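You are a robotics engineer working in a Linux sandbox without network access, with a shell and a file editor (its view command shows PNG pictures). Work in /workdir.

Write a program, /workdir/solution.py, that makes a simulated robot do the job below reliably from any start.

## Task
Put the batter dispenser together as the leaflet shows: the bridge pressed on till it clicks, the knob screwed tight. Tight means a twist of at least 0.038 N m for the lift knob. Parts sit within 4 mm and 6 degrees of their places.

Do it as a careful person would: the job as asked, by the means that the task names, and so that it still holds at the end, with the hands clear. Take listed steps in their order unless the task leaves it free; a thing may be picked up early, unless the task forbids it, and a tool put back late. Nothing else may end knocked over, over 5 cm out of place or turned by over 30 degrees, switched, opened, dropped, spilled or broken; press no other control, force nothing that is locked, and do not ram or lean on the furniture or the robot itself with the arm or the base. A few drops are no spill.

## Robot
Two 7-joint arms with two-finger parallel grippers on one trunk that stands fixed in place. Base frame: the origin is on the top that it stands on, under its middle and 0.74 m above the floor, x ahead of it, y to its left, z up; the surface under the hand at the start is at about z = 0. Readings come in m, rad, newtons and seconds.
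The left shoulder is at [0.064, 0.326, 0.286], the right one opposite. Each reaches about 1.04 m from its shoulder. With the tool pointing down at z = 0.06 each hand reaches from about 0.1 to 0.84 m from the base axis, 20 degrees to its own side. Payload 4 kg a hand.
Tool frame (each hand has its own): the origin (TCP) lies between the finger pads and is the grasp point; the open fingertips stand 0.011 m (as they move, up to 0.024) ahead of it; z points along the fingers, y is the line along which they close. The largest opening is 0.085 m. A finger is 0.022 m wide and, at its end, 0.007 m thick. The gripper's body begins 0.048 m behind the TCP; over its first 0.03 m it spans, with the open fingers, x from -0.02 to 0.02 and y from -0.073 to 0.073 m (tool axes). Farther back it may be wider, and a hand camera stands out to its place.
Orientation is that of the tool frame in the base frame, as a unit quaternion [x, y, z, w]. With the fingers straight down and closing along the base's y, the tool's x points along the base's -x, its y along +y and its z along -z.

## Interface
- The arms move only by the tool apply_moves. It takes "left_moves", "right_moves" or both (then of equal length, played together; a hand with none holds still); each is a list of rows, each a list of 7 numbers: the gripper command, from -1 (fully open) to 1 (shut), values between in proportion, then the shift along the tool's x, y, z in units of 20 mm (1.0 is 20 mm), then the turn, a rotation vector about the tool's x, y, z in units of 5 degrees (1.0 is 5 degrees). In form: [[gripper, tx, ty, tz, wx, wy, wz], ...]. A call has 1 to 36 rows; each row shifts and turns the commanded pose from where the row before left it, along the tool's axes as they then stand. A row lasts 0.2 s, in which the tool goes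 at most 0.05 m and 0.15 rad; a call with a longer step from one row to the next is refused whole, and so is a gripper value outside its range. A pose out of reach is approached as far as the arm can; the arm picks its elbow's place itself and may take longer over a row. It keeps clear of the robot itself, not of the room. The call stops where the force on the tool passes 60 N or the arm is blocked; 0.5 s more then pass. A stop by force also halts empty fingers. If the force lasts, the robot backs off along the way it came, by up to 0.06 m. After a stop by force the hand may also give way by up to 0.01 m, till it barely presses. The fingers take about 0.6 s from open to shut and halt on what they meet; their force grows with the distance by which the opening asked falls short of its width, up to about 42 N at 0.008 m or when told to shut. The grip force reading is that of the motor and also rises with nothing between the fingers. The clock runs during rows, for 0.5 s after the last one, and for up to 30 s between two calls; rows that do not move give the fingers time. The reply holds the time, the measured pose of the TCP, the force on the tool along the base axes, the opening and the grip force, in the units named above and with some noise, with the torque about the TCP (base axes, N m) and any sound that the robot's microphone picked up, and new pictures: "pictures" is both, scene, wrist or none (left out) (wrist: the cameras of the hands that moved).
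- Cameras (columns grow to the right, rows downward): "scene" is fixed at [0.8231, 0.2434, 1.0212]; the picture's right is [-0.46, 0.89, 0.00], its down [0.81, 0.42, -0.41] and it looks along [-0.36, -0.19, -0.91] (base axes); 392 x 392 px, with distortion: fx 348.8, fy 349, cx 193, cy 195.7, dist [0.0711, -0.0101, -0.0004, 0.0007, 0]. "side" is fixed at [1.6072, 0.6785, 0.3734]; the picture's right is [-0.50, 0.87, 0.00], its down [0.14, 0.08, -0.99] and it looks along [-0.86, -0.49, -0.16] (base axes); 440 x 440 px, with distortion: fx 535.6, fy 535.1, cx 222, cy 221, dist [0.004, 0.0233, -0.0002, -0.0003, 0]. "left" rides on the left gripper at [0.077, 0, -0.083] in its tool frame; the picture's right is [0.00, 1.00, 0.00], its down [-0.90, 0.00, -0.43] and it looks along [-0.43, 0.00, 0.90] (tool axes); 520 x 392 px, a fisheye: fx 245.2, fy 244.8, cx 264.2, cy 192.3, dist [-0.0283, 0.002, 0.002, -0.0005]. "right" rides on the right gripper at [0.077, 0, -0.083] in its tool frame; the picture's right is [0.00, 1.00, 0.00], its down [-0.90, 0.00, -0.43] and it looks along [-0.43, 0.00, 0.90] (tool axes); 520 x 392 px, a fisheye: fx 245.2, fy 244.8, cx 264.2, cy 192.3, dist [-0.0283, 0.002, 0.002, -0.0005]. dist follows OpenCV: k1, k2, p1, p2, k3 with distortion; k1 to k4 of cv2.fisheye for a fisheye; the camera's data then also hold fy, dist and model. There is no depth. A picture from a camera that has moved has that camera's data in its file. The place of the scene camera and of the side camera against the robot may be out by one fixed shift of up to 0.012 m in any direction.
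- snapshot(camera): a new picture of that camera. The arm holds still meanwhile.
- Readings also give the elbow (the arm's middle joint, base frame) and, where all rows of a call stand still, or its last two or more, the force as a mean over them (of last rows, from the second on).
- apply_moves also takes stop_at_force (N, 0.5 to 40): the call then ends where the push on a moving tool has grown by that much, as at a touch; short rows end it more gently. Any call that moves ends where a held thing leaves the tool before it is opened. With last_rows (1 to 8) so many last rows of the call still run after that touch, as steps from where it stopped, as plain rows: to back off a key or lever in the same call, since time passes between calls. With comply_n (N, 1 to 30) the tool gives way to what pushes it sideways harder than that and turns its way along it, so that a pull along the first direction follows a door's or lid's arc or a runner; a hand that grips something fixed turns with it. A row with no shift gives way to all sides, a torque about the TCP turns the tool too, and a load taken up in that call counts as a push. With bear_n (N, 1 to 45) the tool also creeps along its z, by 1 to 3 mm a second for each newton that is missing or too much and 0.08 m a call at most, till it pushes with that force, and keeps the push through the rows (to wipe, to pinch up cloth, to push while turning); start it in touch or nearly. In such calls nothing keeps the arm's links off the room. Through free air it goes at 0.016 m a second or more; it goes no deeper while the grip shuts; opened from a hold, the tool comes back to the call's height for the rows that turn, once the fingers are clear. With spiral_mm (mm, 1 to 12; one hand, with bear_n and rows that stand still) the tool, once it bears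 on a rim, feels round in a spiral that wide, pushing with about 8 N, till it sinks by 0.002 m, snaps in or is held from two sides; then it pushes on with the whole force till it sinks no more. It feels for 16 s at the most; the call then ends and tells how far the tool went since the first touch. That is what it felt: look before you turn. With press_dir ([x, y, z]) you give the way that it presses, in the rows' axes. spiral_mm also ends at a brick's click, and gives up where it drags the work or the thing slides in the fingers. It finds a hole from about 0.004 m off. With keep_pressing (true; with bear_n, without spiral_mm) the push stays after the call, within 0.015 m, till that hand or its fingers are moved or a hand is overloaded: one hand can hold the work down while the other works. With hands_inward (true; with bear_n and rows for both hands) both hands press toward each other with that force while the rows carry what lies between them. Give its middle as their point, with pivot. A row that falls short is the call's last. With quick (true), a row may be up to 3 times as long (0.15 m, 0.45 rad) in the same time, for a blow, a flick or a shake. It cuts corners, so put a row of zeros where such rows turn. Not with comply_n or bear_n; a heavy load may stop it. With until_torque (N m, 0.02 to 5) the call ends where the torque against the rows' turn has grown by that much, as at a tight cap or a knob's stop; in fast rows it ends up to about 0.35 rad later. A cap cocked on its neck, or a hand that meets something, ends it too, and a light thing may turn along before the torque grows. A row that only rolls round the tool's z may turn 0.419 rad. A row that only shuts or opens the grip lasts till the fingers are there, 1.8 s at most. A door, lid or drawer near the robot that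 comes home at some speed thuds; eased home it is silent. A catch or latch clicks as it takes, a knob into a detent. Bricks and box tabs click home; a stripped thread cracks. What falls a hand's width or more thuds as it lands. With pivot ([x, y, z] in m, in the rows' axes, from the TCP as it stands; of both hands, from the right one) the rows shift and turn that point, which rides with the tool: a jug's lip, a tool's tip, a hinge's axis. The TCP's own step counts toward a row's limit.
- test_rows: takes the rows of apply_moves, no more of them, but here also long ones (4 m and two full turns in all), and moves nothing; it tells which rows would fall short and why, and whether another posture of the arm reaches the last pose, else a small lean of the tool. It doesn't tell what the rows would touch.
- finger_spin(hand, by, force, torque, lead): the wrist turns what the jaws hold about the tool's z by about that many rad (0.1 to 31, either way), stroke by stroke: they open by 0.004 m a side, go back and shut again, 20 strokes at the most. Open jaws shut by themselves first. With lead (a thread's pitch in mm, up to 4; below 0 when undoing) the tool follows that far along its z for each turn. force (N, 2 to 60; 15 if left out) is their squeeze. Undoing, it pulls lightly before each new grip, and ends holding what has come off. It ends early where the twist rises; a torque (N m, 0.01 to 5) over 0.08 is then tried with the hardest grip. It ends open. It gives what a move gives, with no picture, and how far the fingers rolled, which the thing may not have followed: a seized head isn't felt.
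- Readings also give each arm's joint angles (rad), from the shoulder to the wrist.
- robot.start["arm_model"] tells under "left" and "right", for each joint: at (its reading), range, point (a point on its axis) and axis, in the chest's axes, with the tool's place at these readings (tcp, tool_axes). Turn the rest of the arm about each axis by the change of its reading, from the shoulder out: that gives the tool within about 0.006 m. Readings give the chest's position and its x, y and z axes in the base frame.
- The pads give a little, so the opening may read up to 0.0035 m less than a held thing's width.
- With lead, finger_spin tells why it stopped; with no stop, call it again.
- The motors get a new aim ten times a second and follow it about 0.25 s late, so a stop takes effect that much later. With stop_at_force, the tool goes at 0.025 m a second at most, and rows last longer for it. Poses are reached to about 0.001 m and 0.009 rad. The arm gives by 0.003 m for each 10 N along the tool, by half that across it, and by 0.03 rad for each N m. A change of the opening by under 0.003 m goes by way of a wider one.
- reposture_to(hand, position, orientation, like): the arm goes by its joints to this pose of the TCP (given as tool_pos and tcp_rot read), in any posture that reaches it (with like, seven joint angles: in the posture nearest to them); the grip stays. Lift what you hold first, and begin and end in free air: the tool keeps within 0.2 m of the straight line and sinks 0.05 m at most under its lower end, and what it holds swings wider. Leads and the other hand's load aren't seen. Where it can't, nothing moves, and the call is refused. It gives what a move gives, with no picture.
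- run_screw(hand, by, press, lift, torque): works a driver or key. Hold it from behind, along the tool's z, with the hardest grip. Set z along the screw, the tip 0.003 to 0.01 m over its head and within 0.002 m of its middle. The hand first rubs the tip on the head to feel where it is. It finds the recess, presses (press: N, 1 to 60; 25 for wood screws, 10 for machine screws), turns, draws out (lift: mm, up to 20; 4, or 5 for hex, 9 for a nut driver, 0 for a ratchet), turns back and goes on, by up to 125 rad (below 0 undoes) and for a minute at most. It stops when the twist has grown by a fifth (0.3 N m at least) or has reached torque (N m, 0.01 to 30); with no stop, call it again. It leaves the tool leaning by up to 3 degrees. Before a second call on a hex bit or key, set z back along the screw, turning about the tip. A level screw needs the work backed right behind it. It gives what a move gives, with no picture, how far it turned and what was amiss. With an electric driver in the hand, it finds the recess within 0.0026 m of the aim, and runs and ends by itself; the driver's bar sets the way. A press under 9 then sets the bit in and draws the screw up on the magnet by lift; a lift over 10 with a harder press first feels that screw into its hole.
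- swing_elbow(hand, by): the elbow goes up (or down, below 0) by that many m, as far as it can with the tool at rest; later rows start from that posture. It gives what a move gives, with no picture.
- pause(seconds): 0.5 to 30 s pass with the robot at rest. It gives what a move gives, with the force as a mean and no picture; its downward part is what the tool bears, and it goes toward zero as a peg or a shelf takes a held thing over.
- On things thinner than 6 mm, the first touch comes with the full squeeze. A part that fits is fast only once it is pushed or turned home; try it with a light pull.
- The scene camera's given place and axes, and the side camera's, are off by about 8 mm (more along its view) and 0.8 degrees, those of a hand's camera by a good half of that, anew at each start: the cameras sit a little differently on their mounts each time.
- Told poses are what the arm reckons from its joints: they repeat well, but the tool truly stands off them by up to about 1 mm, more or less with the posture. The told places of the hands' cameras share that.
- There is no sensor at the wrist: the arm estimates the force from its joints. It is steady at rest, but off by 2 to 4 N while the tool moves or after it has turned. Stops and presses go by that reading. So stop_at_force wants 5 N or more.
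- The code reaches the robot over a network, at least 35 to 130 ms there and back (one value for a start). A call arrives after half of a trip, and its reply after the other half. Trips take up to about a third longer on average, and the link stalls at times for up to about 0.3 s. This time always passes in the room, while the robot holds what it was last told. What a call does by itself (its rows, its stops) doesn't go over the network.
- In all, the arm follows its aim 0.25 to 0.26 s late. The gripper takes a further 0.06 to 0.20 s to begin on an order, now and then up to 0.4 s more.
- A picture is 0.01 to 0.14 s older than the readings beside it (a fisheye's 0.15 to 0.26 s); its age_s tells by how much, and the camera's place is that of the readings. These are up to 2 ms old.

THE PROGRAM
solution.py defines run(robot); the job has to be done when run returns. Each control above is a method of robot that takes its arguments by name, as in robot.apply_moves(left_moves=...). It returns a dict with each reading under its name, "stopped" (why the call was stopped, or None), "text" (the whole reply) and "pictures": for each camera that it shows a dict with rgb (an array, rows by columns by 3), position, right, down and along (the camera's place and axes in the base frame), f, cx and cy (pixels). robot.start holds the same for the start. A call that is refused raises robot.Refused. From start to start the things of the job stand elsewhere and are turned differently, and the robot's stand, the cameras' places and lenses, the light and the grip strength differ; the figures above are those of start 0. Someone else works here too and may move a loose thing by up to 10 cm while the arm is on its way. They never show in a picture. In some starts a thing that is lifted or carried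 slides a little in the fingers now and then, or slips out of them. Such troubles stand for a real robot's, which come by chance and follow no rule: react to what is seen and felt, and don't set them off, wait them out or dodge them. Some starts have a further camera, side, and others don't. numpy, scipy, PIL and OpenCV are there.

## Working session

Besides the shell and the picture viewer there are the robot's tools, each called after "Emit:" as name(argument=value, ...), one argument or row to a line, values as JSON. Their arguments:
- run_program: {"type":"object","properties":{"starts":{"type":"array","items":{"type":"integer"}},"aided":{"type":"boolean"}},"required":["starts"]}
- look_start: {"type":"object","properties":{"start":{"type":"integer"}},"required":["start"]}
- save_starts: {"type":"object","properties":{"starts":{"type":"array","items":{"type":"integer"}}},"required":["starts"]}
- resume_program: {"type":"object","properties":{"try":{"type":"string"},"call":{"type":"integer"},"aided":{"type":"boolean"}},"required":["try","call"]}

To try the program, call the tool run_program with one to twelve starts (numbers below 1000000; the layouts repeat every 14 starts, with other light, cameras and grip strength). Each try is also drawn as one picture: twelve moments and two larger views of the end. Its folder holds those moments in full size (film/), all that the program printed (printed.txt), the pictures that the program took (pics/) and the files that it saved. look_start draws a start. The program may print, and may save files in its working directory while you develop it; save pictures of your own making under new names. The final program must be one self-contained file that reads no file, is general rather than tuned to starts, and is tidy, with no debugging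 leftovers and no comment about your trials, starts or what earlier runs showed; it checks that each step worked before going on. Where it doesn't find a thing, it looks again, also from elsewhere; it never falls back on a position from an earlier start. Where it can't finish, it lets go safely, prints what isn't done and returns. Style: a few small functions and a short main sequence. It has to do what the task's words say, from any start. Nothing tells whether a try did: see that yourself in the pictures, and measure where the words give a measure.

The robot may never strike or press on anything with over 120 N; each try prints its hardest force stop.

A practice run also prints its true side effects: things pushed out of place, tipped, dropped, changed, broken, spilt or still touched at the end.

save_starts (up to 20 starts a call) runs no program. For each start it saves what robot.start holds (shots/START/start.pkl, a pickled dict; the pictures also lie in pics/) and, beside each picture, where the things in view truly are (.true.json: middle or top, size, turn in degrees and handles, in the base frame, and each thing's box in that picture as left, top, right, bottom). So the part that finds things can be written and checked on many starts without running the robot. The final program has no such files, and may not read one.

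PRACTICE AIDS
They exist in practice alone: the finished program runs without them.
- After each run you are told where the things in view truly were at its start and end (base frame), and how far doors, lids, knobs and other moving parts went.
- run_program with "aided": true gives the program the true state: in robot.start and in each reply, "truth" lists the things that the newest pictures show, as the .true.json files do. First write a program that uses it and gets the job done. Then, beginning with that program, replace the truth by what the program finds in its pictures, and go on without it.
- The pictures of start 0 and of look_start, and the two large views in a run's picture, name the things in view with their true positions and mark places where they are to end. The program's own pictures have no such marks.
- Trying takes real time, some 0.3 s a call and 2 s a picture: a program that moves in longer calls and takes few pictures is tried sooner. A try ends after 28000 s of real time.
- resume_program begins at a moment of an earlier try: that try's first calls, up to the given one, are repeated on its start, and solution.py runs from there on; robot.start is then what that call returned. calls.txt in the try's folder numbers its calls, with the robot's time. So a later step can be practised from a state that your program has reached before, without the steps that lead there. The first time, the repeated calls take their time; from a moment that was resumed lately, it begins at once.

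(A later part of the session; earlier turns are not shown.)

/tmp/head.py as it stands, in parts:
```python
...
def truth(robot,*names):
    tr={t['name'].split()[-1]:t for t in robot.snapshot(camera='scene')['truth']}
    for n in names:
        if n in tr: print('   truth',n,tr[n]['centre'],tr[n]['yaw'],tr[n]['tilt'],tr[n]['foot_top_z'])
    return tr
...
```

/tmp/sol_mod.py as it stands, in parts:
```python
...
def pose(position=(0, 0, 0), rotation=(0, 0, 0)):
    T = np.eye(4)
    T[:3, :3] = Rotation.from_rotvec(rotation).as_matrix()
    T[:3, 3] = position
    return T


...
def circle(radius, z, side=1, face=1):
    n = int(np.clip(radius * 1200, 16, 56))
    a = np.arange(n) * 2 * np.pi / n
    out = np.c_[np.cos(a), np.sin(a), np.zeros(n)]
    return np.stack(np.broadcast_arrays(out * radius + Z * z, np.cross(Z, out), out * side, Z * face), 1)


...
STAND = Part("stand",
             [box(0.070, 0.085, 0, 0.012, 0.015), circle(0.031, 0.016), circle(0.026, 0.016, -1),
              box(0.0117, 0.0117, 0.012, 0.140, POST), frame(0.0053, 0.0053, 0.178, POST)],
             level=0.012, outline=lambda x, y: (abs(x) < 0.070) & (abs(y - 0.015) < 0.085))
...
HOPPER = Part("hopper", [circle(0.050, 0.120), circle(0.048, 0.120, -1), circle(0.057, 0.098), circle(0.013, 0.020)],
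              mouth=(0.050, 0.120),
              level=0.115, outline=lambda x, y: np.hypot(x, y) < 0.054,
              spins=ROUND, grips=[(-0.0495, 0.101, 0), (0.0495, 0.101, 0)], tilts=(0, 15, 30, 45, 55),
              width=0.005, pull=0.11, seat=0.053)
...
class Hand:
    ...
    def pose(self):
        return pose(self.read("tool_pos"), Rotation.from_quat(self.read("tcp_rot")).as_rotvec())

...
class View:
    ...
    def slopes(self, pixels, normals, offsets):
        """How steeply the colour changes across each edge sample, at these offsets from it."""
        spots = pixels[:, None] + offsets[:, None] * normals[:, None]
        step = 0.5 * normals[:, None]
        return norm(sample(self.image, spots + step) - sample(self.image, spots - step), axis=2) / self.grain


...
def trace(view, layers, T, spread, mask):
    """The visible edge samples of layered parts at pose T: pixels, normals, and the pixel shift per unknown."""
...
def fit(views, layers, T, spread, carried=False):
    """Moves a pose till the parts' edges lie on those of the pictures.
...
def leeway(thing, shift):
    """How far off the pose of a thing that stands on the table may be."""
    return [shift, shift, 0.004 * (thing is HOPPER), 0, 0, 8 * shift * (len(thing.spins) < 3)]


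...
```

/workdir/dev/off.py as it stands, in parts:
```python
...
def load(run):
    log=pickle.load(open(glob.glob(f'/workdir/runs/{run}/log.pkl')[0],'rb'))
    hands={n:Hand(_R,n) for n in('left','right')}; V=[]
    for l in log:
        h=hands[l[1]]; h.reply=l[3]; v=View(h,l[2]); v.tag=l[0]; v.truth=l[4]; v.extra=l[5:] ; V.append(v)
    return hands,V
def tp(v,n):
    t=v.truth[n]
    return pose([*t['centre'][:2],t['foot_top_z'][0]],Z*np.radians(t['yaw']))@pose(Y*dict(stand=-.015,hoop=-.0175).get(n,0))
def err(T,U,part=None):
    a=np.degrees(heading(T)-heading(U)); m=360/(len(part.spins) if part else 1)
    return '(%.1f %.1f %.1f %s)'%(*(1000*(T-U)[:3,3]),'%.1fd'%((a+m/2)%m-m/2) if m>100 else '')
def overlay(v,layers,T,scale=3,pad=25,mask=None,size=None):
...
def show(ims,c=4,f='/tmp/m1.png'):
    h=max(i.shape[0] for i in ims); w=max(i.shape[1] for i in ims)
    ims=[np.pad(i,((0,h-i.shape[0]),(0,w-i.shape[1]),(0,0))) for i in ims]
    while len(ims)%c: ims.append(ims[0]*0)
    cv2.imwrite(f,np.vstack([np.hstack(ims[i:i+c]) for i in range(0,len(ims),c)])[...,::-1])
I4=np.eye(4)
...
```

```bash
cd /workdir; cat runs/015_start2/dev.txt | cut -c1-260 | head -120; echo ------; cat runs/015_start4/dev.txt | cut -c1-260 | head -60; cat runs/015_start2/calls.txt | head -70 | cut -c1-200
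```

```text
   #23 72s reposture_to  the right upper arm leant on something, up to 21 N | stops so far: 1 | stopped (right hand): the arm was blocked (upper arm on something outside); the commanded pose is now the measured one
   #24 74s pause  the right upper arm leant on something, up to 13 N | stops so far: 1
   #26 80s reposture_to  the right upper arm leant on something, up to 13 N | stops so far: 1
   #27 81s pause  stops so far: 1
   #29 87s reposture_to  stops so far: 1
   #30 97s reposture_to  stops so far: 1
   #31 98s pause  stops so far: 1
   #33 103s reposture_to  stops so far: 1
   #34 104s pause  stops so far: 1
   #36 110s reposture_to  stops so far: 1
   #37 111s pause  stops so far: 1
   #39 116s reposture_to  stops so far: 1
   #40 117s pause  stops so far: 1
calibrate stand #41 v11 0.91 err(0.3 -0.3 0.0 -0.5d) tilt 0.0/0
   #42 118s apply_moves calibrate stand stops so far: 1
   #43 126s reposture_to calibrate stand stops so far: 1
   #44 133s reposture_to calibrate stand stops so far: 1
   #45 134s pause calibrate stand stops so far: 1
   #47 140s reposture_to calibrate stand stops so far: 1
   #48 141s pause calibrate stand stops so far: 1
   #50 146s reposture_to calibrate stand stops so far: 1
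   #51 148s pause calibrate stand stops so far: 1
   #53 153s reposture_to calibrate stand stops so far: 1
   #54 154s pause calibrate stand stops so far: 1
calibrate stand #55 v15 0.95 err(1.8 -1.1 0.0 -0.4d) tilt 0.0/0
   #56 155s apply_moves calibrate stand stops so far: 1
   #57 162s reposture_to calibrate stand stops so far: 1
stock block #57 v15 0.88 err(-1.2 -0.3 0.0 0.2d) tilt 0.0/0
stock cup #57 v15 0.86 err(0.6 -1.9 0.0) tilt 0.0/0
stock hoop #57 v15 0.85 err(0.3 -1.8 0.0 -0.0d) tilt 0.0/0
stock hopper #57 v15 0.87 err(1.7 -2.1 -1.9) tilt 0.0/0
stock bridge #57 v15 0.87 err(0.7 -1.5 0.0 -0.7d) tilt 0.0/0

plan cup right cost 1.5 tilt 0

plan cup right cost 1.5 tilt 0
   #58 173s apply_moves plan cup stops so far: 1
   #59 179s reposture_to plan cup stops so far: 1
   #60 187s apply_moves plan cup stops so far: 1
   #61 188s apply_moves plan cup stops so far: 1
   #62 189s pause plan cup stops so far: 1
locate cup #63 v16 0.71 err(1.1 -1.8 0.0) tilt 0.0/0
   #64 192s apply_moves locate cup stops so far: 1
   #65 193s pause locate cup stops so far: 1
locate cup #66 v17 0.87 err(0.6 -1.5 0.0) tilt 0.0/0
   #67 194s apply_moves locate cup stops so far: 1
   #68 197s apply_moves locate cup stops so far: 1
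   #69 198s apply_moves locate cup stops so far: 1
gripped cup #69 198s r [0.3969 0.1083 0.0321] F [-1.3 -0.5  1.1] w 0.0504 38.6 true [0.396, 0.11, 0.015] [0.0, 0.03] -114.0 0
   #70 199s apply_moves gripped cup stops so far: 1
   #71 200s apply_moves gripped cup stops so far: 1
   #72 203s apply_moves gripped cup stops so far: 1
   #73 209s reposture_to gripped cup stops so far: 1
   #74 214s apply_moves gripped cup stops so far: 1
   #75 216s apply_moves gripped cup stops so far: 1
   #76 217s pause gripped cup stops so far: 1
   #78 218s apply_moves gripped cup stops so far: 1
   #79 219s pause gripped cup stops so far: 1
in hand cup #80 v19 0.90 err(0.6 -0.2 1.7) tilt 1.0/0 d [-0.8  0.7 -1.2] [-0.1  0.6  0. ]
locate stand #80 v19 0.95 err(1.9 -0.7 0.0 -0.4d) tilt 0.0/0
   #81 220s apply_moves locate stand stops so far: 1
   #82 228s apply_moves locate stand stops so far: 1
   #83 234s apply_moves locate stand stops so far: 1 | stopped in row 26 (right hand): the force on the tool changed by as much as was asked; the commanded pose now lies on the row's line, as far along as the tool got
placed cup #83 234s r [0.2088 0.1467 0.0443] F [0.2 0.6 0.2] w 0.0504 38.8 true [0.208, 0.146, 0.027] [0.012, 0.042] 27.0 0
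   #84 235s apply_moves placed cup stops so far: 1
   #85 237s apply_moves placed cup stops so far: 1
   #86 238s apply_moves placed cup stops so far: 1
   #87 240s apply_moves placed cup stops so far: 1
   #88 241s apply_moves placed cup stops so far: 1
   #89 242s pause placed cup stops so far: 1
   #91 244s apply_moves placed cup stops so far: 1
   #92 245s pause placed cup stops so far: 1
refine cup #93 v21 0.83 err(1.6 -0.4 0.9) tilt 0.4/0

plan hoop right cost 0.0 tilt 0

plan hoop right cost 0.0 tilt 0
   #94 246s apply_moves plan hoop stops so far: 1
   #95 247s apply_moves plan hoop stops so far: 1
   #96 252s reposture_to plan hoop stops so far: 1
   #97 260s apply_moves plan hoop stops so far: 1
   #98 260s apply_moves plan hoop stops so far: 1
   #99 262s pause plan hoop stops so far: 1
locate hoop #100 v22 0.91 err(0.5 -0.7 0.0 -0.3d) tilt 0.0/0
   #101 264s apply_moves locate hoop stops so far: 1
   #102 265s pause locate hoop stops so far: 1
locate hoop #103 v23 0.71 err(0.2 -0.6 0.0 -0.1d) tilt 0.0/0
   #104 267s apply_moves locate hoop stops so far: 1
   #105 269s apply_moves locate hoop stops so far: 1
   #106 271s apply_moves locate hoop stops so far: 1
gripped hoop #106 271s r [ 0.4968 -0.0404  0.035 ] F [-0.1  0.3 -0.3] w 0.028 38.5 true [0.44, -0.066, 0.017] [0.0, 0.034] -65.0 0
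   #107 272s apply_moves gripped hoop stops so far: 1
   #108 273s apply_moves gripped hoop stops so far: 1
   #109 276s apply_moves gripped hoop stops so far: 1
   #110 288s reposture_to gripped hoop stops so far: 1
   #111 293s apply_moves gripped hoop stops so far: 1
   #112 294s apply_moves gripped hoop stops so far: 1
   #113 295s pause gripped hoop stops so far: 1
   #115 297s apply_moves gripped hoop stops so far: 1
   #116 298s pause gripped hoop stops so far: 1
in hand hoop #117 v25 0.88 err(0.8 -0.5 2.7 -0.3d) tilt 0.6/0 d [-0.1 -0.2 -1.2] [-0.5  0.   0.1]
locate stand #117 v25 0.92 err(1.9 -0.9 0.0 -0.9d) tilt 0.0/0
   #118 299s apply_moves locate stand stops so far: 1
   #119 301s apply_moves locate stand stops so far: 1
   #120 307s apply_moves locate stand stops so far: 1 | stopped in row 27 (right hand): the force on the tool changed by as much as was asked; the commanded pose now lies on the row's line, as far along as the tool got
placed hoop #120 307s r [0.2365 0.0717 0.1751] F [-0.8  0.3  0.5] w 0.028 38.5 true [0.215, 0.131, 0.157] [0.14, 0.174] -160.0 0
   #121 308s apply_moves placed hoop stops so far: 1
   #122 310s apply_moves placed hoop stops so far: 1
   #123 311s apply_moves placed hoop stops so far: 1
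   #124 312s apply_moves placed hoop stops so far: 1
   #125 314s apply_moves placed hoop stops so far: 1
   #126 315s pause placed hoop stops so far: 1
   #128 316s apply_moves placed hoop stops so far: 1
   #129 317s pause placed hoop stops so far: 1
refine hoop #130 v27 0.91 err(0.9 -0.9 2.9 -0.8d) tilt 0.7/1

plan hopper right cost 5.4 tilt 30

plan hopper right cost 5.4 tilt 30
   #131 319s apply_moves plan hopper stops so far: 1
------
calibrate stand #41 v11 0.91 err(0.4 1.7 0.0 -0.9d) tilt 0.0/0
calibrate stand #55 v15 0.92 err(-0.3 1.3 0.0 -0.3d) tilt 0.0/0
stock block #57 v15 0.89 err(-1.0 0.2 0.0 -0.0d) tilt 0.0/0
stock cup #57 v15 0.85 err(-1.3 1.3 0.0) tilt 0.0/0
stock hoop #57 v15 0.76 err(1.2 1.8 0.0 -15.6d) tilt 0.0/0
stock hopper #57 v15 0.92 err(3.0 2.9 1.2) tilt 0.0/0
stock bridge #57 v15 0.93 err(-0.9 -0.1 -0.0 -0.1d) tilt 0.0/0

plan cup left cost 1.5 tilt 0

plan cup left cost 1.5 tilt 0
locate cup #63 v16 0.89 err(0.5 1.6 0.0) tilt 0.0/0
locate cup #66 v17 0.68 err(0.5 1.4 0.0) tilt 0.0/0
gripped cup #69 198s l [ 0.1413 -0.1766  0.0326] F [-0.1  0.5 -1.8] w 0.0505 43.1 true [0.142, -0.177, 0.015] [0.0, 0.03] -8.0 0
in hand cup #80 v19 0.78 err(-0.1 0.2 0.4) tilt 0.5/0 d [-0.7  0.4 -0.5] [-0.2  0.2 -0. ]
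locate stand #80 v19 0.95 err(0.3 1.7 0.0 -0.9d) tilt 0.0/0
   #83 236s apply_moves locate stand stopped in row 26 (left hand): the force on the tool changed by as much as was asked; the commanded pose now lies on the row's line, as far along as the tool got
placed cup #83 236s l [0.2746 0.0155 0.0448] F [-1.2 -0.8  0.2] w 0.0505 43.2 true [0.275, 0.015, 0.027] [0.012, 0.042] -135.0 0
refine cup #93 v21 0.95 err(0.5 0.8 -0.2) tilt 0.3/0

plan hoop right cost 1.0 tilt 0

plan hoop right cost 1.0 tilt 0
locate hoop #101 v22 0.83 err(1.3 -0.3 0.0 -15.8d) tilt 0.0/0
locate hoop #104 v23 0.67 err(1.8 0.5 0.0 15.1d) tilt 0.0/0
gripped hoop #107 282s r [0.2875 0.2572 0.0352] F [-1.9  0.8 -1.9] w 0.0 35.9 true [0.332, 0.281, 0.017] [0.0, 0.034] 89.0 0
1 1.3 s apply_moves
2 16.9 s reposture_to
3 18.0 s pause
4 18.1 s snapshot
5 24.9 s reposture_to
6 26.0 s pause
7 26.1 s snapshot
8 29.2 s reposture_to
9 30.3 s pause
10 30.4 s snapshot
11 37.0 s reposture_to
12 38.1 s pause
13 38.1 s snapshot
14 43.5 s reposture_to
15 44.2 s apply_moves
16 45.4 s apply_moves
17 60.1 s reposture_to
18 61.2 s pause
19 61.3 s snapshot
20 68.1 s reposture_to
21 69.2 s pause
22 69.2 s snapshot
23 72.4 s reposture_to
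24 73.6 s pause
25 73.7 s snapshot
26 80.3 s reposture_to
27 81.3 s pause
28 81.4 s snapshot
29 86.7 s reposture_to
30 96.6 s reposture_to
31 97.7 s pause
32 97.8 s snapshot
33 103.1 s reposture_to
34 104.2 s pause
35 104.3 s snapshot
36 109.7 s reposture_to
37 110.7 s pause
38 110.8 s snapshot
39 116.2 s reposture_to
40 117.2 s pause
41 117.3 s snapshot
42 118.2 s apply_moves
43 125.5 s reposture_to
44 133.4 s reposture_to
45 134.5 s pause
46 134.6 s snapshot
47 140.0 s reposture_to
48 141.1 s pause
49 141.1 s snapshot
50 146.5 s reposture_to
51 147.5 s pause
52 147.6 s snapshot
53 153.0 s reposture_to
54 154.0 s pause
55 154.1 s snapshot
56 155.0 s apply_moves
57 162.3 s reposture_to
58 172.6 s apply_moves
59 179.3 s reposture_to
60 187.4 s apply_moves
61 188.2 s apply_moves
62 189.2 s pause
63 189.3 s snapshot
64 191.9 s apply_moves
65 193.0 s pause
66 193.0 s snapshot
67 194.0 s apply_moves
68 196.8 s apply_moves
69 198.5 s apply_moves
70 199.4 s apply_moves
```

```bash
cd /workdir; ls runs/015_start2 runs/015_start2/film; ls shots | head -30; cat start0/pics/000_scene.true.json 2>/dev/null | head -80; ls start0/pics
```

```text
runs/015_start2:
calls.txt
dev.txt
film
film.png
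log.pkl
notes.pkl
pics
printed.txt
solution.py

runs/015_start2/film:
00_0s.png
01_30s.png
02_68s.png
03_87s.png
04_110s.png
05_133s.png
06_173s.png
07_209s.png
08_247s.png
09_293s.png
10_365s.png
11_419s.png
0
1
10
11
12
13
2
3
4
5
6
7
8
9
000_left.json
000_left.png
000_right.json
000_right.png
000_scene.json
000_scene.png
000_side.json
000_side.png
```

```bash
cd /workdir; cat runs/015_start2/printed.txt | head -30; python -B - <<'E'
import sys; sys.path.insert(0,'dev')
from off import *
import pickle
log=pickle.load(open('runs/015_start2/log.pkl','rb'))
for l in log[:16]:
    r=l[3]; h=l[1]
    print(h, np.round(r[h+'_tool_pos'],3), np.round(r[h+'_joint angles'],2), np.round(r[h+'_elbow'],3))
ims=[cv2.imread(f'runs/015_start2/film/{n}.png')[...,::-1] for n in('02_68s','03_87s')]
show(ims,2)
E
```

```text
Traceback (most recent call last):
  File "solution.py", line 902, in run
    try: _run(SPY[0])
         ~~~~^^^^^^^^
  File "solution.py", line 844, in run
    mount(bench, part)
    ~~~~~^^^^^^^^^^^^^
  File "solution.py", line 830, in mount
    set_down(hand, part, goal @ hold)
    ~~~~~~~~^^^^^^^^^^^^^^^^^^^^^^^^^
  File "solution.py", line 739, in set_down
    raise Trouble(f"the {part.name} does not go in")
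<run_path>.Trouble: the hopper does not go in
left [0.38 0.22 0.5 ] [ 0.38  0.1   0.06  1.13 -0.    1.91 -2.42] [0.101 0.319 0.705]
left [0.38 0.22 0.5 ] [ 0.26  0.1  -0.09  1.13  0.01  1.91 -0.34] [0.102 0.324 0.704]
left [0.45 0.22 0.5 ] [ 0.48 -0.22 -0.03  1.66  0.36  1.09 -0.58] [-0.019  0.377  0.696]
left [0.41 0.22 0.5 ] [ 0.05  0.13  0.    1.14 -0.31  1.85  1.46] [0.114 0.332 0.703]
right [ 0.38 -0.22  0.5 ] [ 0.34  0.1   0.01  1.13  0.    1.91 -2.43] [ 0.102 -0.321  0.704]
right [ 0.38 -0.22  0.5 ] [ 0.31  0.1  -0.02  1.13  0.    1.91 -0.33] [ 0.102 -0.322  0.704]
right [ 0.449 -0.222  0.499] [ 0.48 -0.21 -0.02  1.65  0.35  1.12 -0.57] [-0.016 -0.376  0.697]
right [ 0.41 -0.22  0.5 ] [ 0.04  0.13 -0.    1.15 -0.31  1.85  1.46] [ 0.113 -0.333  0.703]
left [0.212 0.134 0.3  ] [ 0.82 -0.12 -0.07  2.   -0.01  1.27  2.42] [0.029 0.372 0.703]
left [0.213 0.134 0.3  ] [ 0.82 -0.12 -0.08  2.   -0.01  1.27  0.82] [0.029 0.371 0.704]
left [0.213 0.134 0.3  ] [ 0.87 -0.12 -0.03  2.   -0.01  1.26 -0.78] [0.03  0.373 0.703]
left [0.212 0.134 0.3  ] [ 0.82 -0.12 -0.07  2.   -0.01  1.27 -2.38] [0.029 0.371 0.703]
right [0.214 0.132 0.3  ] [ 1.22  0.44 -0.04  1.31  0.02  1.39  2.39] [ 0.127 -0.164  0.667]
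right [0.214 0.133 0.3  ] [ 1.24  0.44 -0.01  1.32  0.    1.39  0.8 ] [ 0.122 -0.163  0.667]
right [0.213 0.133 0.299] [ 1.25  0.44  0.01  1.32 -0.01  1.38 -0.79] [ 0.121 -0.163  0.667]
right [0.213 0.132 0.3  ] [ 1.26  0.44  0.01  1.32 -0.    1.38 -2.39] [ 0.12  -0.163  0.667]
```

View /tmp/m1.png

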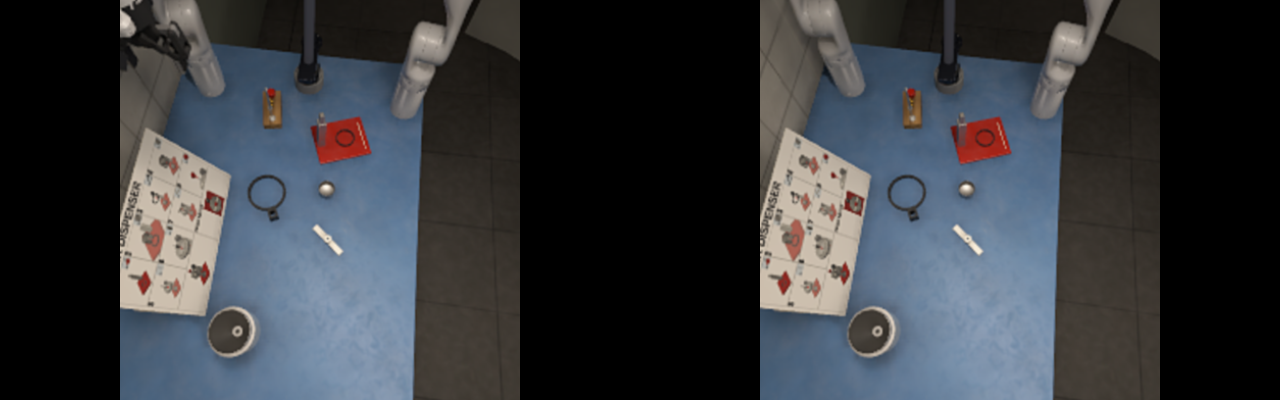

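```bash
cd /workdir; grep -v "stops so far: 1$" runs/015_start2/dev.txt | tail -n +34 | cut -c1-330; cat dev/t1.py dev/t3.py
```

```text
plan hopper right cost 5.4 tilt 30

plan hopper right cost 5.4 tilt 30
locate hopper #137 v28 0.85 err(0.9 -0.8 3.5) tilt 0.0/0
locate hopper #140 v29 0.86 err(1.2 -0.8 3.8) tilt 0.0/0
gripped hopper #143 343s r [ 0.8001 -0.0345  0.1398] F [-1.  -0.2 -0.5] w 0.0052 36.6 true [0.831, -0.072, 0.07] [0.009, 0.131] -151.0 1
in hand hopper #154 v31 0.83 err(0.7 -0.6 5.1) tilt 0.5/2 d [ 1.3 -0.4  0.7] [-0.3 -0.2 -0.3]
locate stand #154 v31 0.78 err(2.2 -1.8 0.0 -0.8d) tilt 0.0/0
refine hoop #154 v31 0.77 err(1.2 -1.8 2.8 -0.7d) tilt 0.7/1
   #157 375s apply_moves refine hoop stops so far: 1 | stopped in row 25 (right hand): the force on the tool changed by as much as was asked; the commanded pose now lies on the row's line, as far along as the tool got
felt hopper #158 393s r [0.1739 0.1141 0.1828] F [ 0.8 -2.5  5.4] w 0.0052 37.2 true [0.209, 0.147, 0.113] [0.051, 0.175] -55.0 2
   #159 394s apply_moves felt hopper stops so far: 1 | stopped in row 4 (right hand): the force on the tool changed by as much as was asked; the commanded pose now lies on the row's line, as far along as the tool got
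   #160 400s apply_moves felt hopper the right tool went since the first touch: [-0.0013, -0.0026, 0.0007] | stops so far: 1 | stopped in row 8 (right hand): it sank and bears again, or is held from two sides; the commanded pose is now the measured one
felt hopper #160 400s r [0.1728 0.1119 0.1836] F [-0.2  2.7 -1.6] w 0.0052 36.3 true [0.209, 0.147, 0.115] [0.053, 0.178] -56.0 2
   #161 402s apply_moves felt hopper stops so far: 1 | stopped in row 4 (right hand): the force on the tool changed by as much as was asked; the commanded pose now lies on the row's line, as far along as the tool got
felt hopper #162 419s r [0.1744 0.1172 0.1834] F [-3.7  0.9  6.1] w 0.0052 36.7 true [0.212, 0.148, 0.114] [0.052, 0.175] -60.0 1
from off import *
mounts={}
for s in (0,1,2,3,5,7,9,10,11,12):
    t0=time.time(); hands,V=load(f'014_start{s}/'); sv=[v for v in V if v.tag=='survey']; table=bare_colour(sv)
    c=outlines(STAND,sv,table,[.45,0,0],.6,2); out=f'{s} grain {sv[0].grain:.1f} {sv[3].grain:.1f} '+' '.join('%.2f'%a for a,_ in c)
    fits=[fit(sv,[(STAND,I4)],T,[.006,.006,0,0,0,.05]) for T in (c[0][1],c[0][1]@pose(Y*.03,Z*np.pi))]
    S,q=max(fits,key=lambda f:f[1]); out+=' q %.2f %.2f '%(fits[0][1],fits[1][1])+err(S,tp(V[0],'stand'))
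    for h in hands.values():
        cv=[v for v in V if v.tag=='calib' and v.hand is h]
        S2,q=fit(cv,[(STAND,I4)],S,[.004,.004,0,0,0,.03]+[.004,.004,.008]+[.008]*3)
        out+=f'\n    {h.name} {q:.2f} {err(S2,tp(cv[0],"stand"))} {np.round(h.mount*1000,1)}'; mounts[s,h.name]=h.mount
    print(out,'%.1fs'%(time.time()-t0))
pickle.dump(mounts,open('/tmp/mounts.pkl','wb'))
from off import *
mounts=pickle.load(open('/tmp/mounts.pkl','rb')); ims=[]
for s in (0,1,2,3,5,7,9,10,11,12):
    t0=time.time(); hands,V=load(f'014_start{s}'); table=bare_colour(V[:6])
    for h in hands.values(): h.mount=mounts[s,h.name]
    out=str(s)
    for p,tag in ((CUP,'cup'),(HOOP,'hoop'),(HOPPER,'hopper'),(BLOCK,'rod'),(BRIDGE,'bridge')):
        v=[v for v in V if v.tag==tag]; U=tp(v[0],p.name)
        T,q=fit(v,[(p,I4)],U@pose([.003,-.002,0]),[.004,.004,0,0,0,.04*(len(p.spins)<3)] if p is not HOPPER else [.004,.004,.001])
        out+=f' | {p.name} {q:.2f} {err(T,U,p)}'
        if s in (2,9,12): ims.append(overlay(v[0],[(p,I4)]+([(r,pose(o)) for r,o in list(ON_BLOCK.items())[::-1]] if p is BLOCK else []),T,size=390,pad=10))
    print(out)
show(ims,5)
```

```bash
cd /workdir/dev; cat > t5.py <<'E'
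from off import *
def calib(run):
    hands,V=load(run)
    for h,vs in ((hands['left'],V[8:12]),(hands['right'],V[12:16])):
        S,q=fit(vs,[(STAND,I4)],tp(vs[0],'stand'),leeway(STAND,.004)+[.004,.004]+[.008]*4); print(h.name,q,err(S,tp(vs[0],'stand')),(h.mount*1000).round(1))
    return hands,V
if __name__=='__main__':
    hands,V=calib('015_start2')
    ims=[]
    for i in (28,29,30,31):
        v=V[i]; print(v.truth['hopper'])
        ims.append(overlay(v,[(HOPPER,I4)],tp(v,'hopper')@pose([0,0,0]),size=780,pad=10))
    show(ims,2)
E
python -B t5.py
```

```text
left 0.9114785992217899 (0.3 -0.3 0.0 -0.5d) [1.6 2.8 0.9 1.5 2.6 0.3]
right 0.9520333680917622 (1.8 -1.1 0.0 -0.4d) [ 1.1  3.2 -3.2 -8.1  4.3  1.4]
{'name': 'batter hopper', 'centre': [0.829, -0.074, 0.069], 'size': [0.114, 0.114, 0.12], 'yaw': -153.0, 'tilt': 0, 'foot_top_z': [0.009, 0.129]}
{'name': 'batter hopper', 'centre': [0.829, -0.074, 0.069], 'size': [0.114, 0.114, 0.12], 'yaw': -153.0, 'tilt': 0, 'foot_top_z': [0.009, 0.129]}
{'name': 'batter hopper', 'centre': [0.275, 0.158, 0.268], 'size': [0.114, 0.114, 0.12], 'yaw': -55.0, 'tilt': 2, 'foot_top_z': [0.205, 0.33]}
{'name': 'batter hopper', 'centre': [0.177, 0.089, 0.269], 'size': [0.114, 0.114, 0.12], 'yaw': -55.0, 'tilt': 2, 'foot_top_z': [0.206, 0.331]}
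```

View /tmp/m1.png

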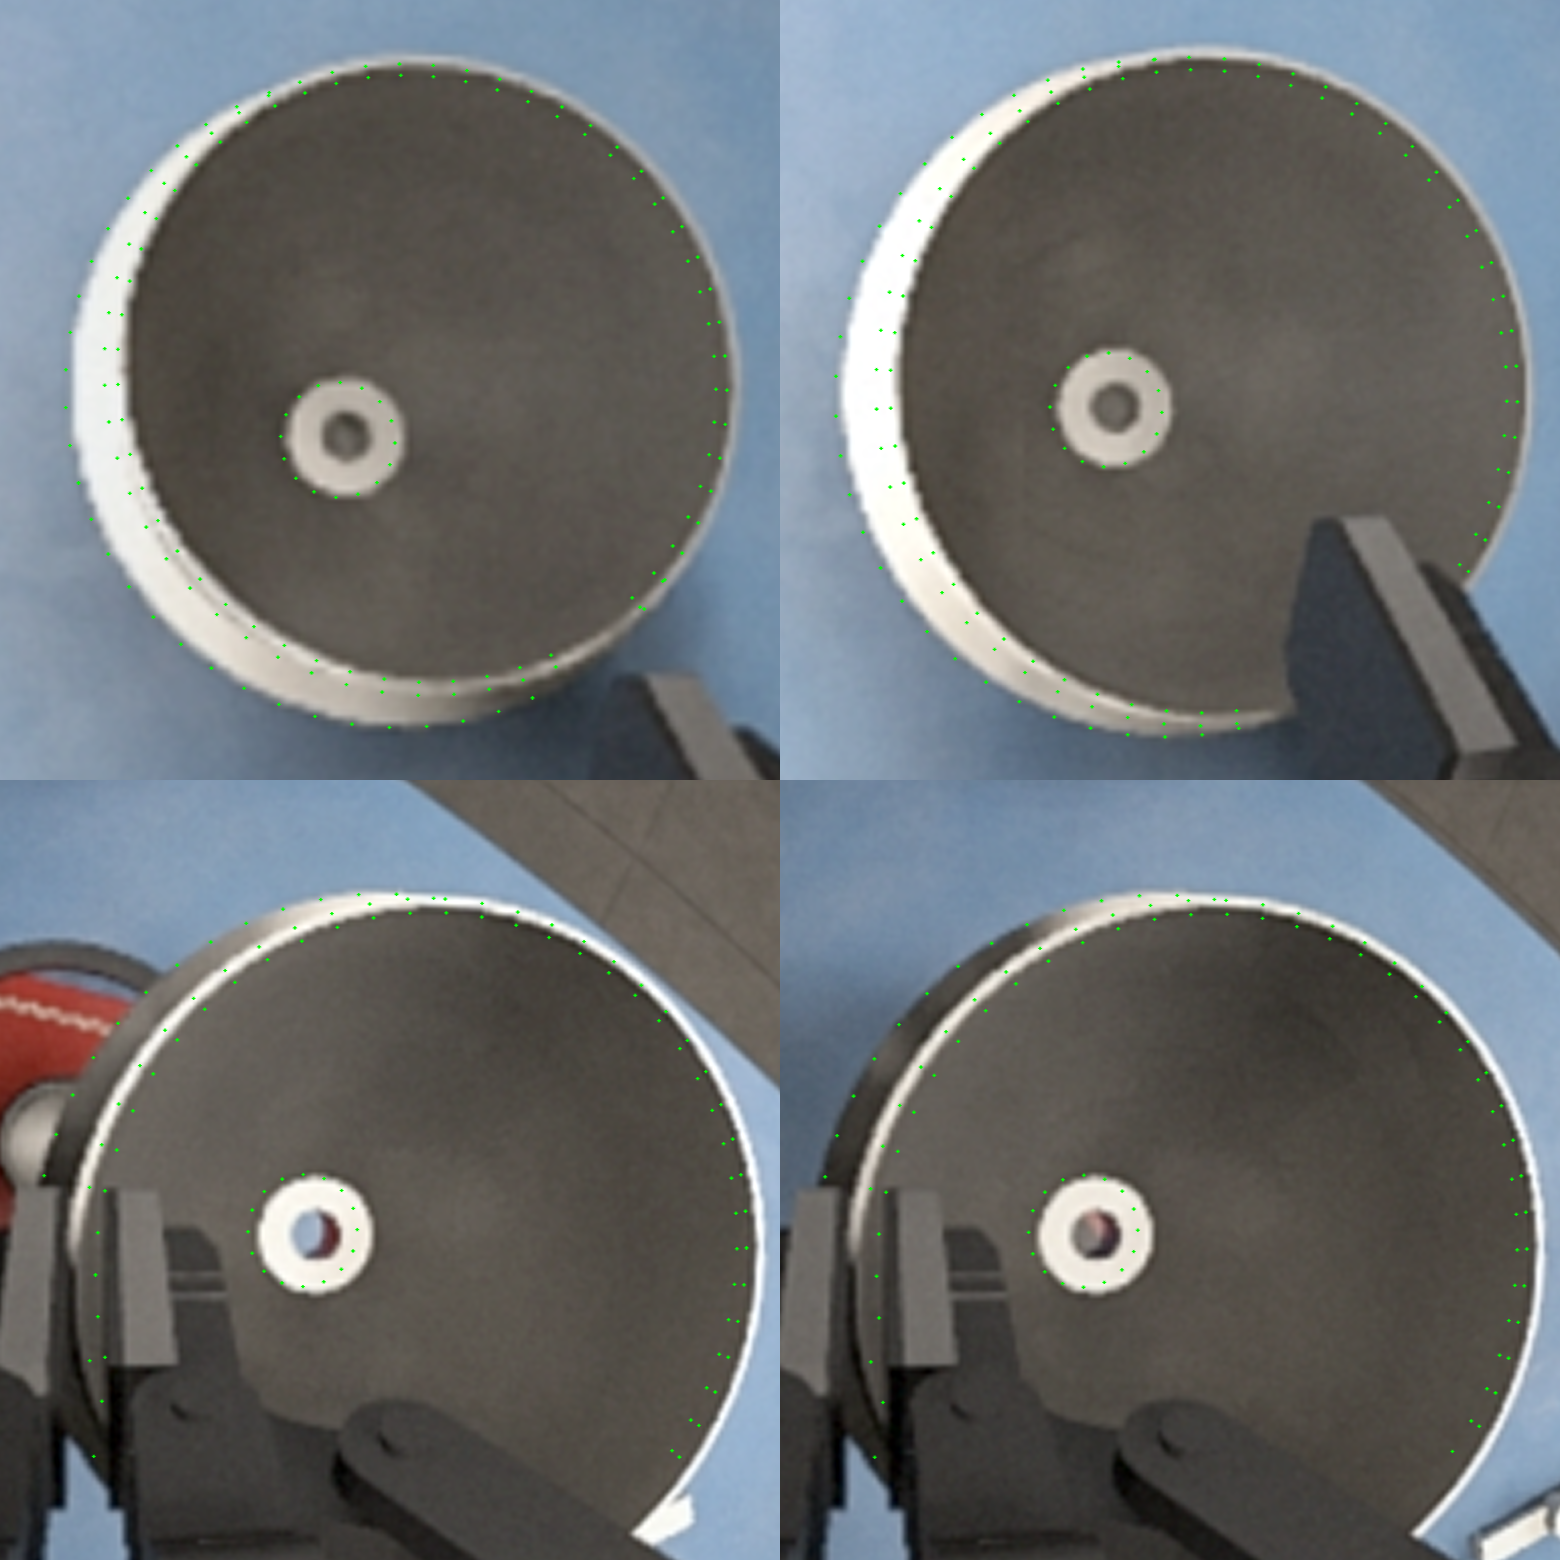

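```bash
cd /workdir/dev; cat > dims.py <<'E'
from off import *
import t5
mounts=pickle.load(open('/tmp/mounts.pkl','rb')) if os.path.exists('/tmp/mounts.pkl') else None
def data():
    R={}
    for s in (0,1,2,3,5,7,9,10,11,12):
        hands,V=load(f'014_start{s}')
        for h in hands.values(): h.mount=mounts[s,h.name]
        R[f'14_{s}']=V
    for s in (2,4): R[f'15_{s}']=t5.calib(f'015_start{s}')[1]
    return R
def solve(build,th,cases,prior=0.002,iters=6,names=None):
    th=np.array(th,float); th0=th.copy(); Ts=[c[1] for c in cases]
    for it in range(iters):
        P=build(th); A=np.eye(len(th))/prior**2; b=(th0-th)/prior**2; qs=[]
        for k,(views,T0,spread) in enumerate(cases):
            T,q=fit(views,[(P,I4)],T0,spread); qs.append(q); Ts[k]=T
            if q<.55: continue
            sp=np.pad(np.array(spread,float),(0,12-len(spread))); Js=[];ws=[];ps=[]
            reach=3 if it<2 else 2; offsets=np.arange(-reach,reach+.1,.5)
            for v in views:
                px,n,sh=trace(v,[(P,I4)],T,sp,v.free)
                if not len(px): continue
                J=[]
                for i in range(len(th)):
                    d=np.zeros(len(th)); d[i]=1e-7
                    p2=trace(v,[(build(th+d),I4)],T,sp,v.free)[0]
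                    J.append(((p2-px)*n).sum(1)/1e-7 if len(p2)==len(px) else np.zeros(len(px)))
                sl=v.slopes(px,n,offsets)
                before,here,after=sl[:,:-2],sl[:,1:-1],sl[:,2:]
                places=offsets[1:-1]+.25*(before-after)/np.minimum(before-2*here+after,-1e-6)
                w=((here>=before)&(here>after))*np.clip(here-.7,0,2)/2/(1+(2.5*places/offsets[-1])**2)
                i=np.arange(len(sl)),w.argmax(1); Js.append(np.c_[np.array(J).T,sh]); ws.append(w[i]); ps.append(places[i])
            J=np.concatenate(Js); w=np.concatenate(ws); p=np.concatenate(ps); m=len(th)
            H=J.T@(J*w[:,None]); g=J.T@(w*p); Hi=inv(H[m:,m:]+np.eye(len(H)-m))
            A+=H[:m,:m]-H[:m,m:]@Hi@H[m:,:m]; b+=g[:m]-H[:m,m:]@Hi@g[m:]
        th=th+np.linalg.solve(A,b); print(it,'q %.3f'%np.mean(qs),(th*1000).round(2),flush=True)
    print('sd',(1000*np.sqrt(np.diag(inv(A)))).round(2))
    return th,Ts
if __name__=='__main__':
    R=data(); 
    cases=[([v],tp(v,'hopper'),[.003,.003]) for k,V in R.items() for v in V if v.tag=='hopper']+[([R['15_2'][i]],tp(R['15_2'][i],'hopper'),[.003,.003]) for i in (28,29)]
    from dataclasses import replace
    b=lambda t:replace(HOPPER,lines=[circle(t[0],.120),circle(t[1],.120,-1),circle(t[2],t[3]),circle(t[4],t[5]),circle(t[6],t[5],-1)],mouth=(t[0],.12))
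    th,Ts=solve(b,[.0515,.050,.057,.098,.013,.020,.0055],cases)
    show([overlay(c[0][0],[(b(th),I4)],T,size=500,pad=10) for c,T in zip(cases,Ts)],4)
E
ls /tmp/mounts.pkl || python -B t1.py; time python -B dims.py
```

```text
/tmp/mounts.pkl
left 0.9114785992217899 (0.3 -0.3 0.0 -0.5d) [1.6 2.8 0.9 1.5 2.6 0.3]
right 0.9520333680917622 (1.8 -1.1 0.0 -0.4d) [ 1.1  3.2 -3.2 -8.1  4.3  1.4]
left 0.9114785992217899 (0.4 1.7 0.0 -0.8d) [  0.6  -2.3  -1.2 -16.5  -2.9  -2.8]
right 0.9239465570400822 (-0.3 1.2 0.0 -0.2d) [ 3.5 -5.4  5.6 -6.   2.6 -0.2]
0 q 0.791 [51.23 49.77 57.19 98.6  12.98 22.87  5.51]
1 q 0.839 [51.04 49.44 57.4  97.93 13.04 22.31  5.52]
2 q 0.883 [51.05 49.11 57.6  97.18 13.07 21.4   5.52]
3 q 0.887 [51.1  48.97 57.73 96.53 13.09 20.79  5.55]
4 q 0.878 [51.1  48.94 57.74 96.43 13.09 20.68  5.55]
5 q 0.877 [51.1  48.93 57.74 96.42 13.1  20.64  5.55]
sd [0.05 0.04 0.06 0.42 0.1  0.39 0.09]
real	0m5.021s
user	0m4.701s
sys	0m1.032s
```

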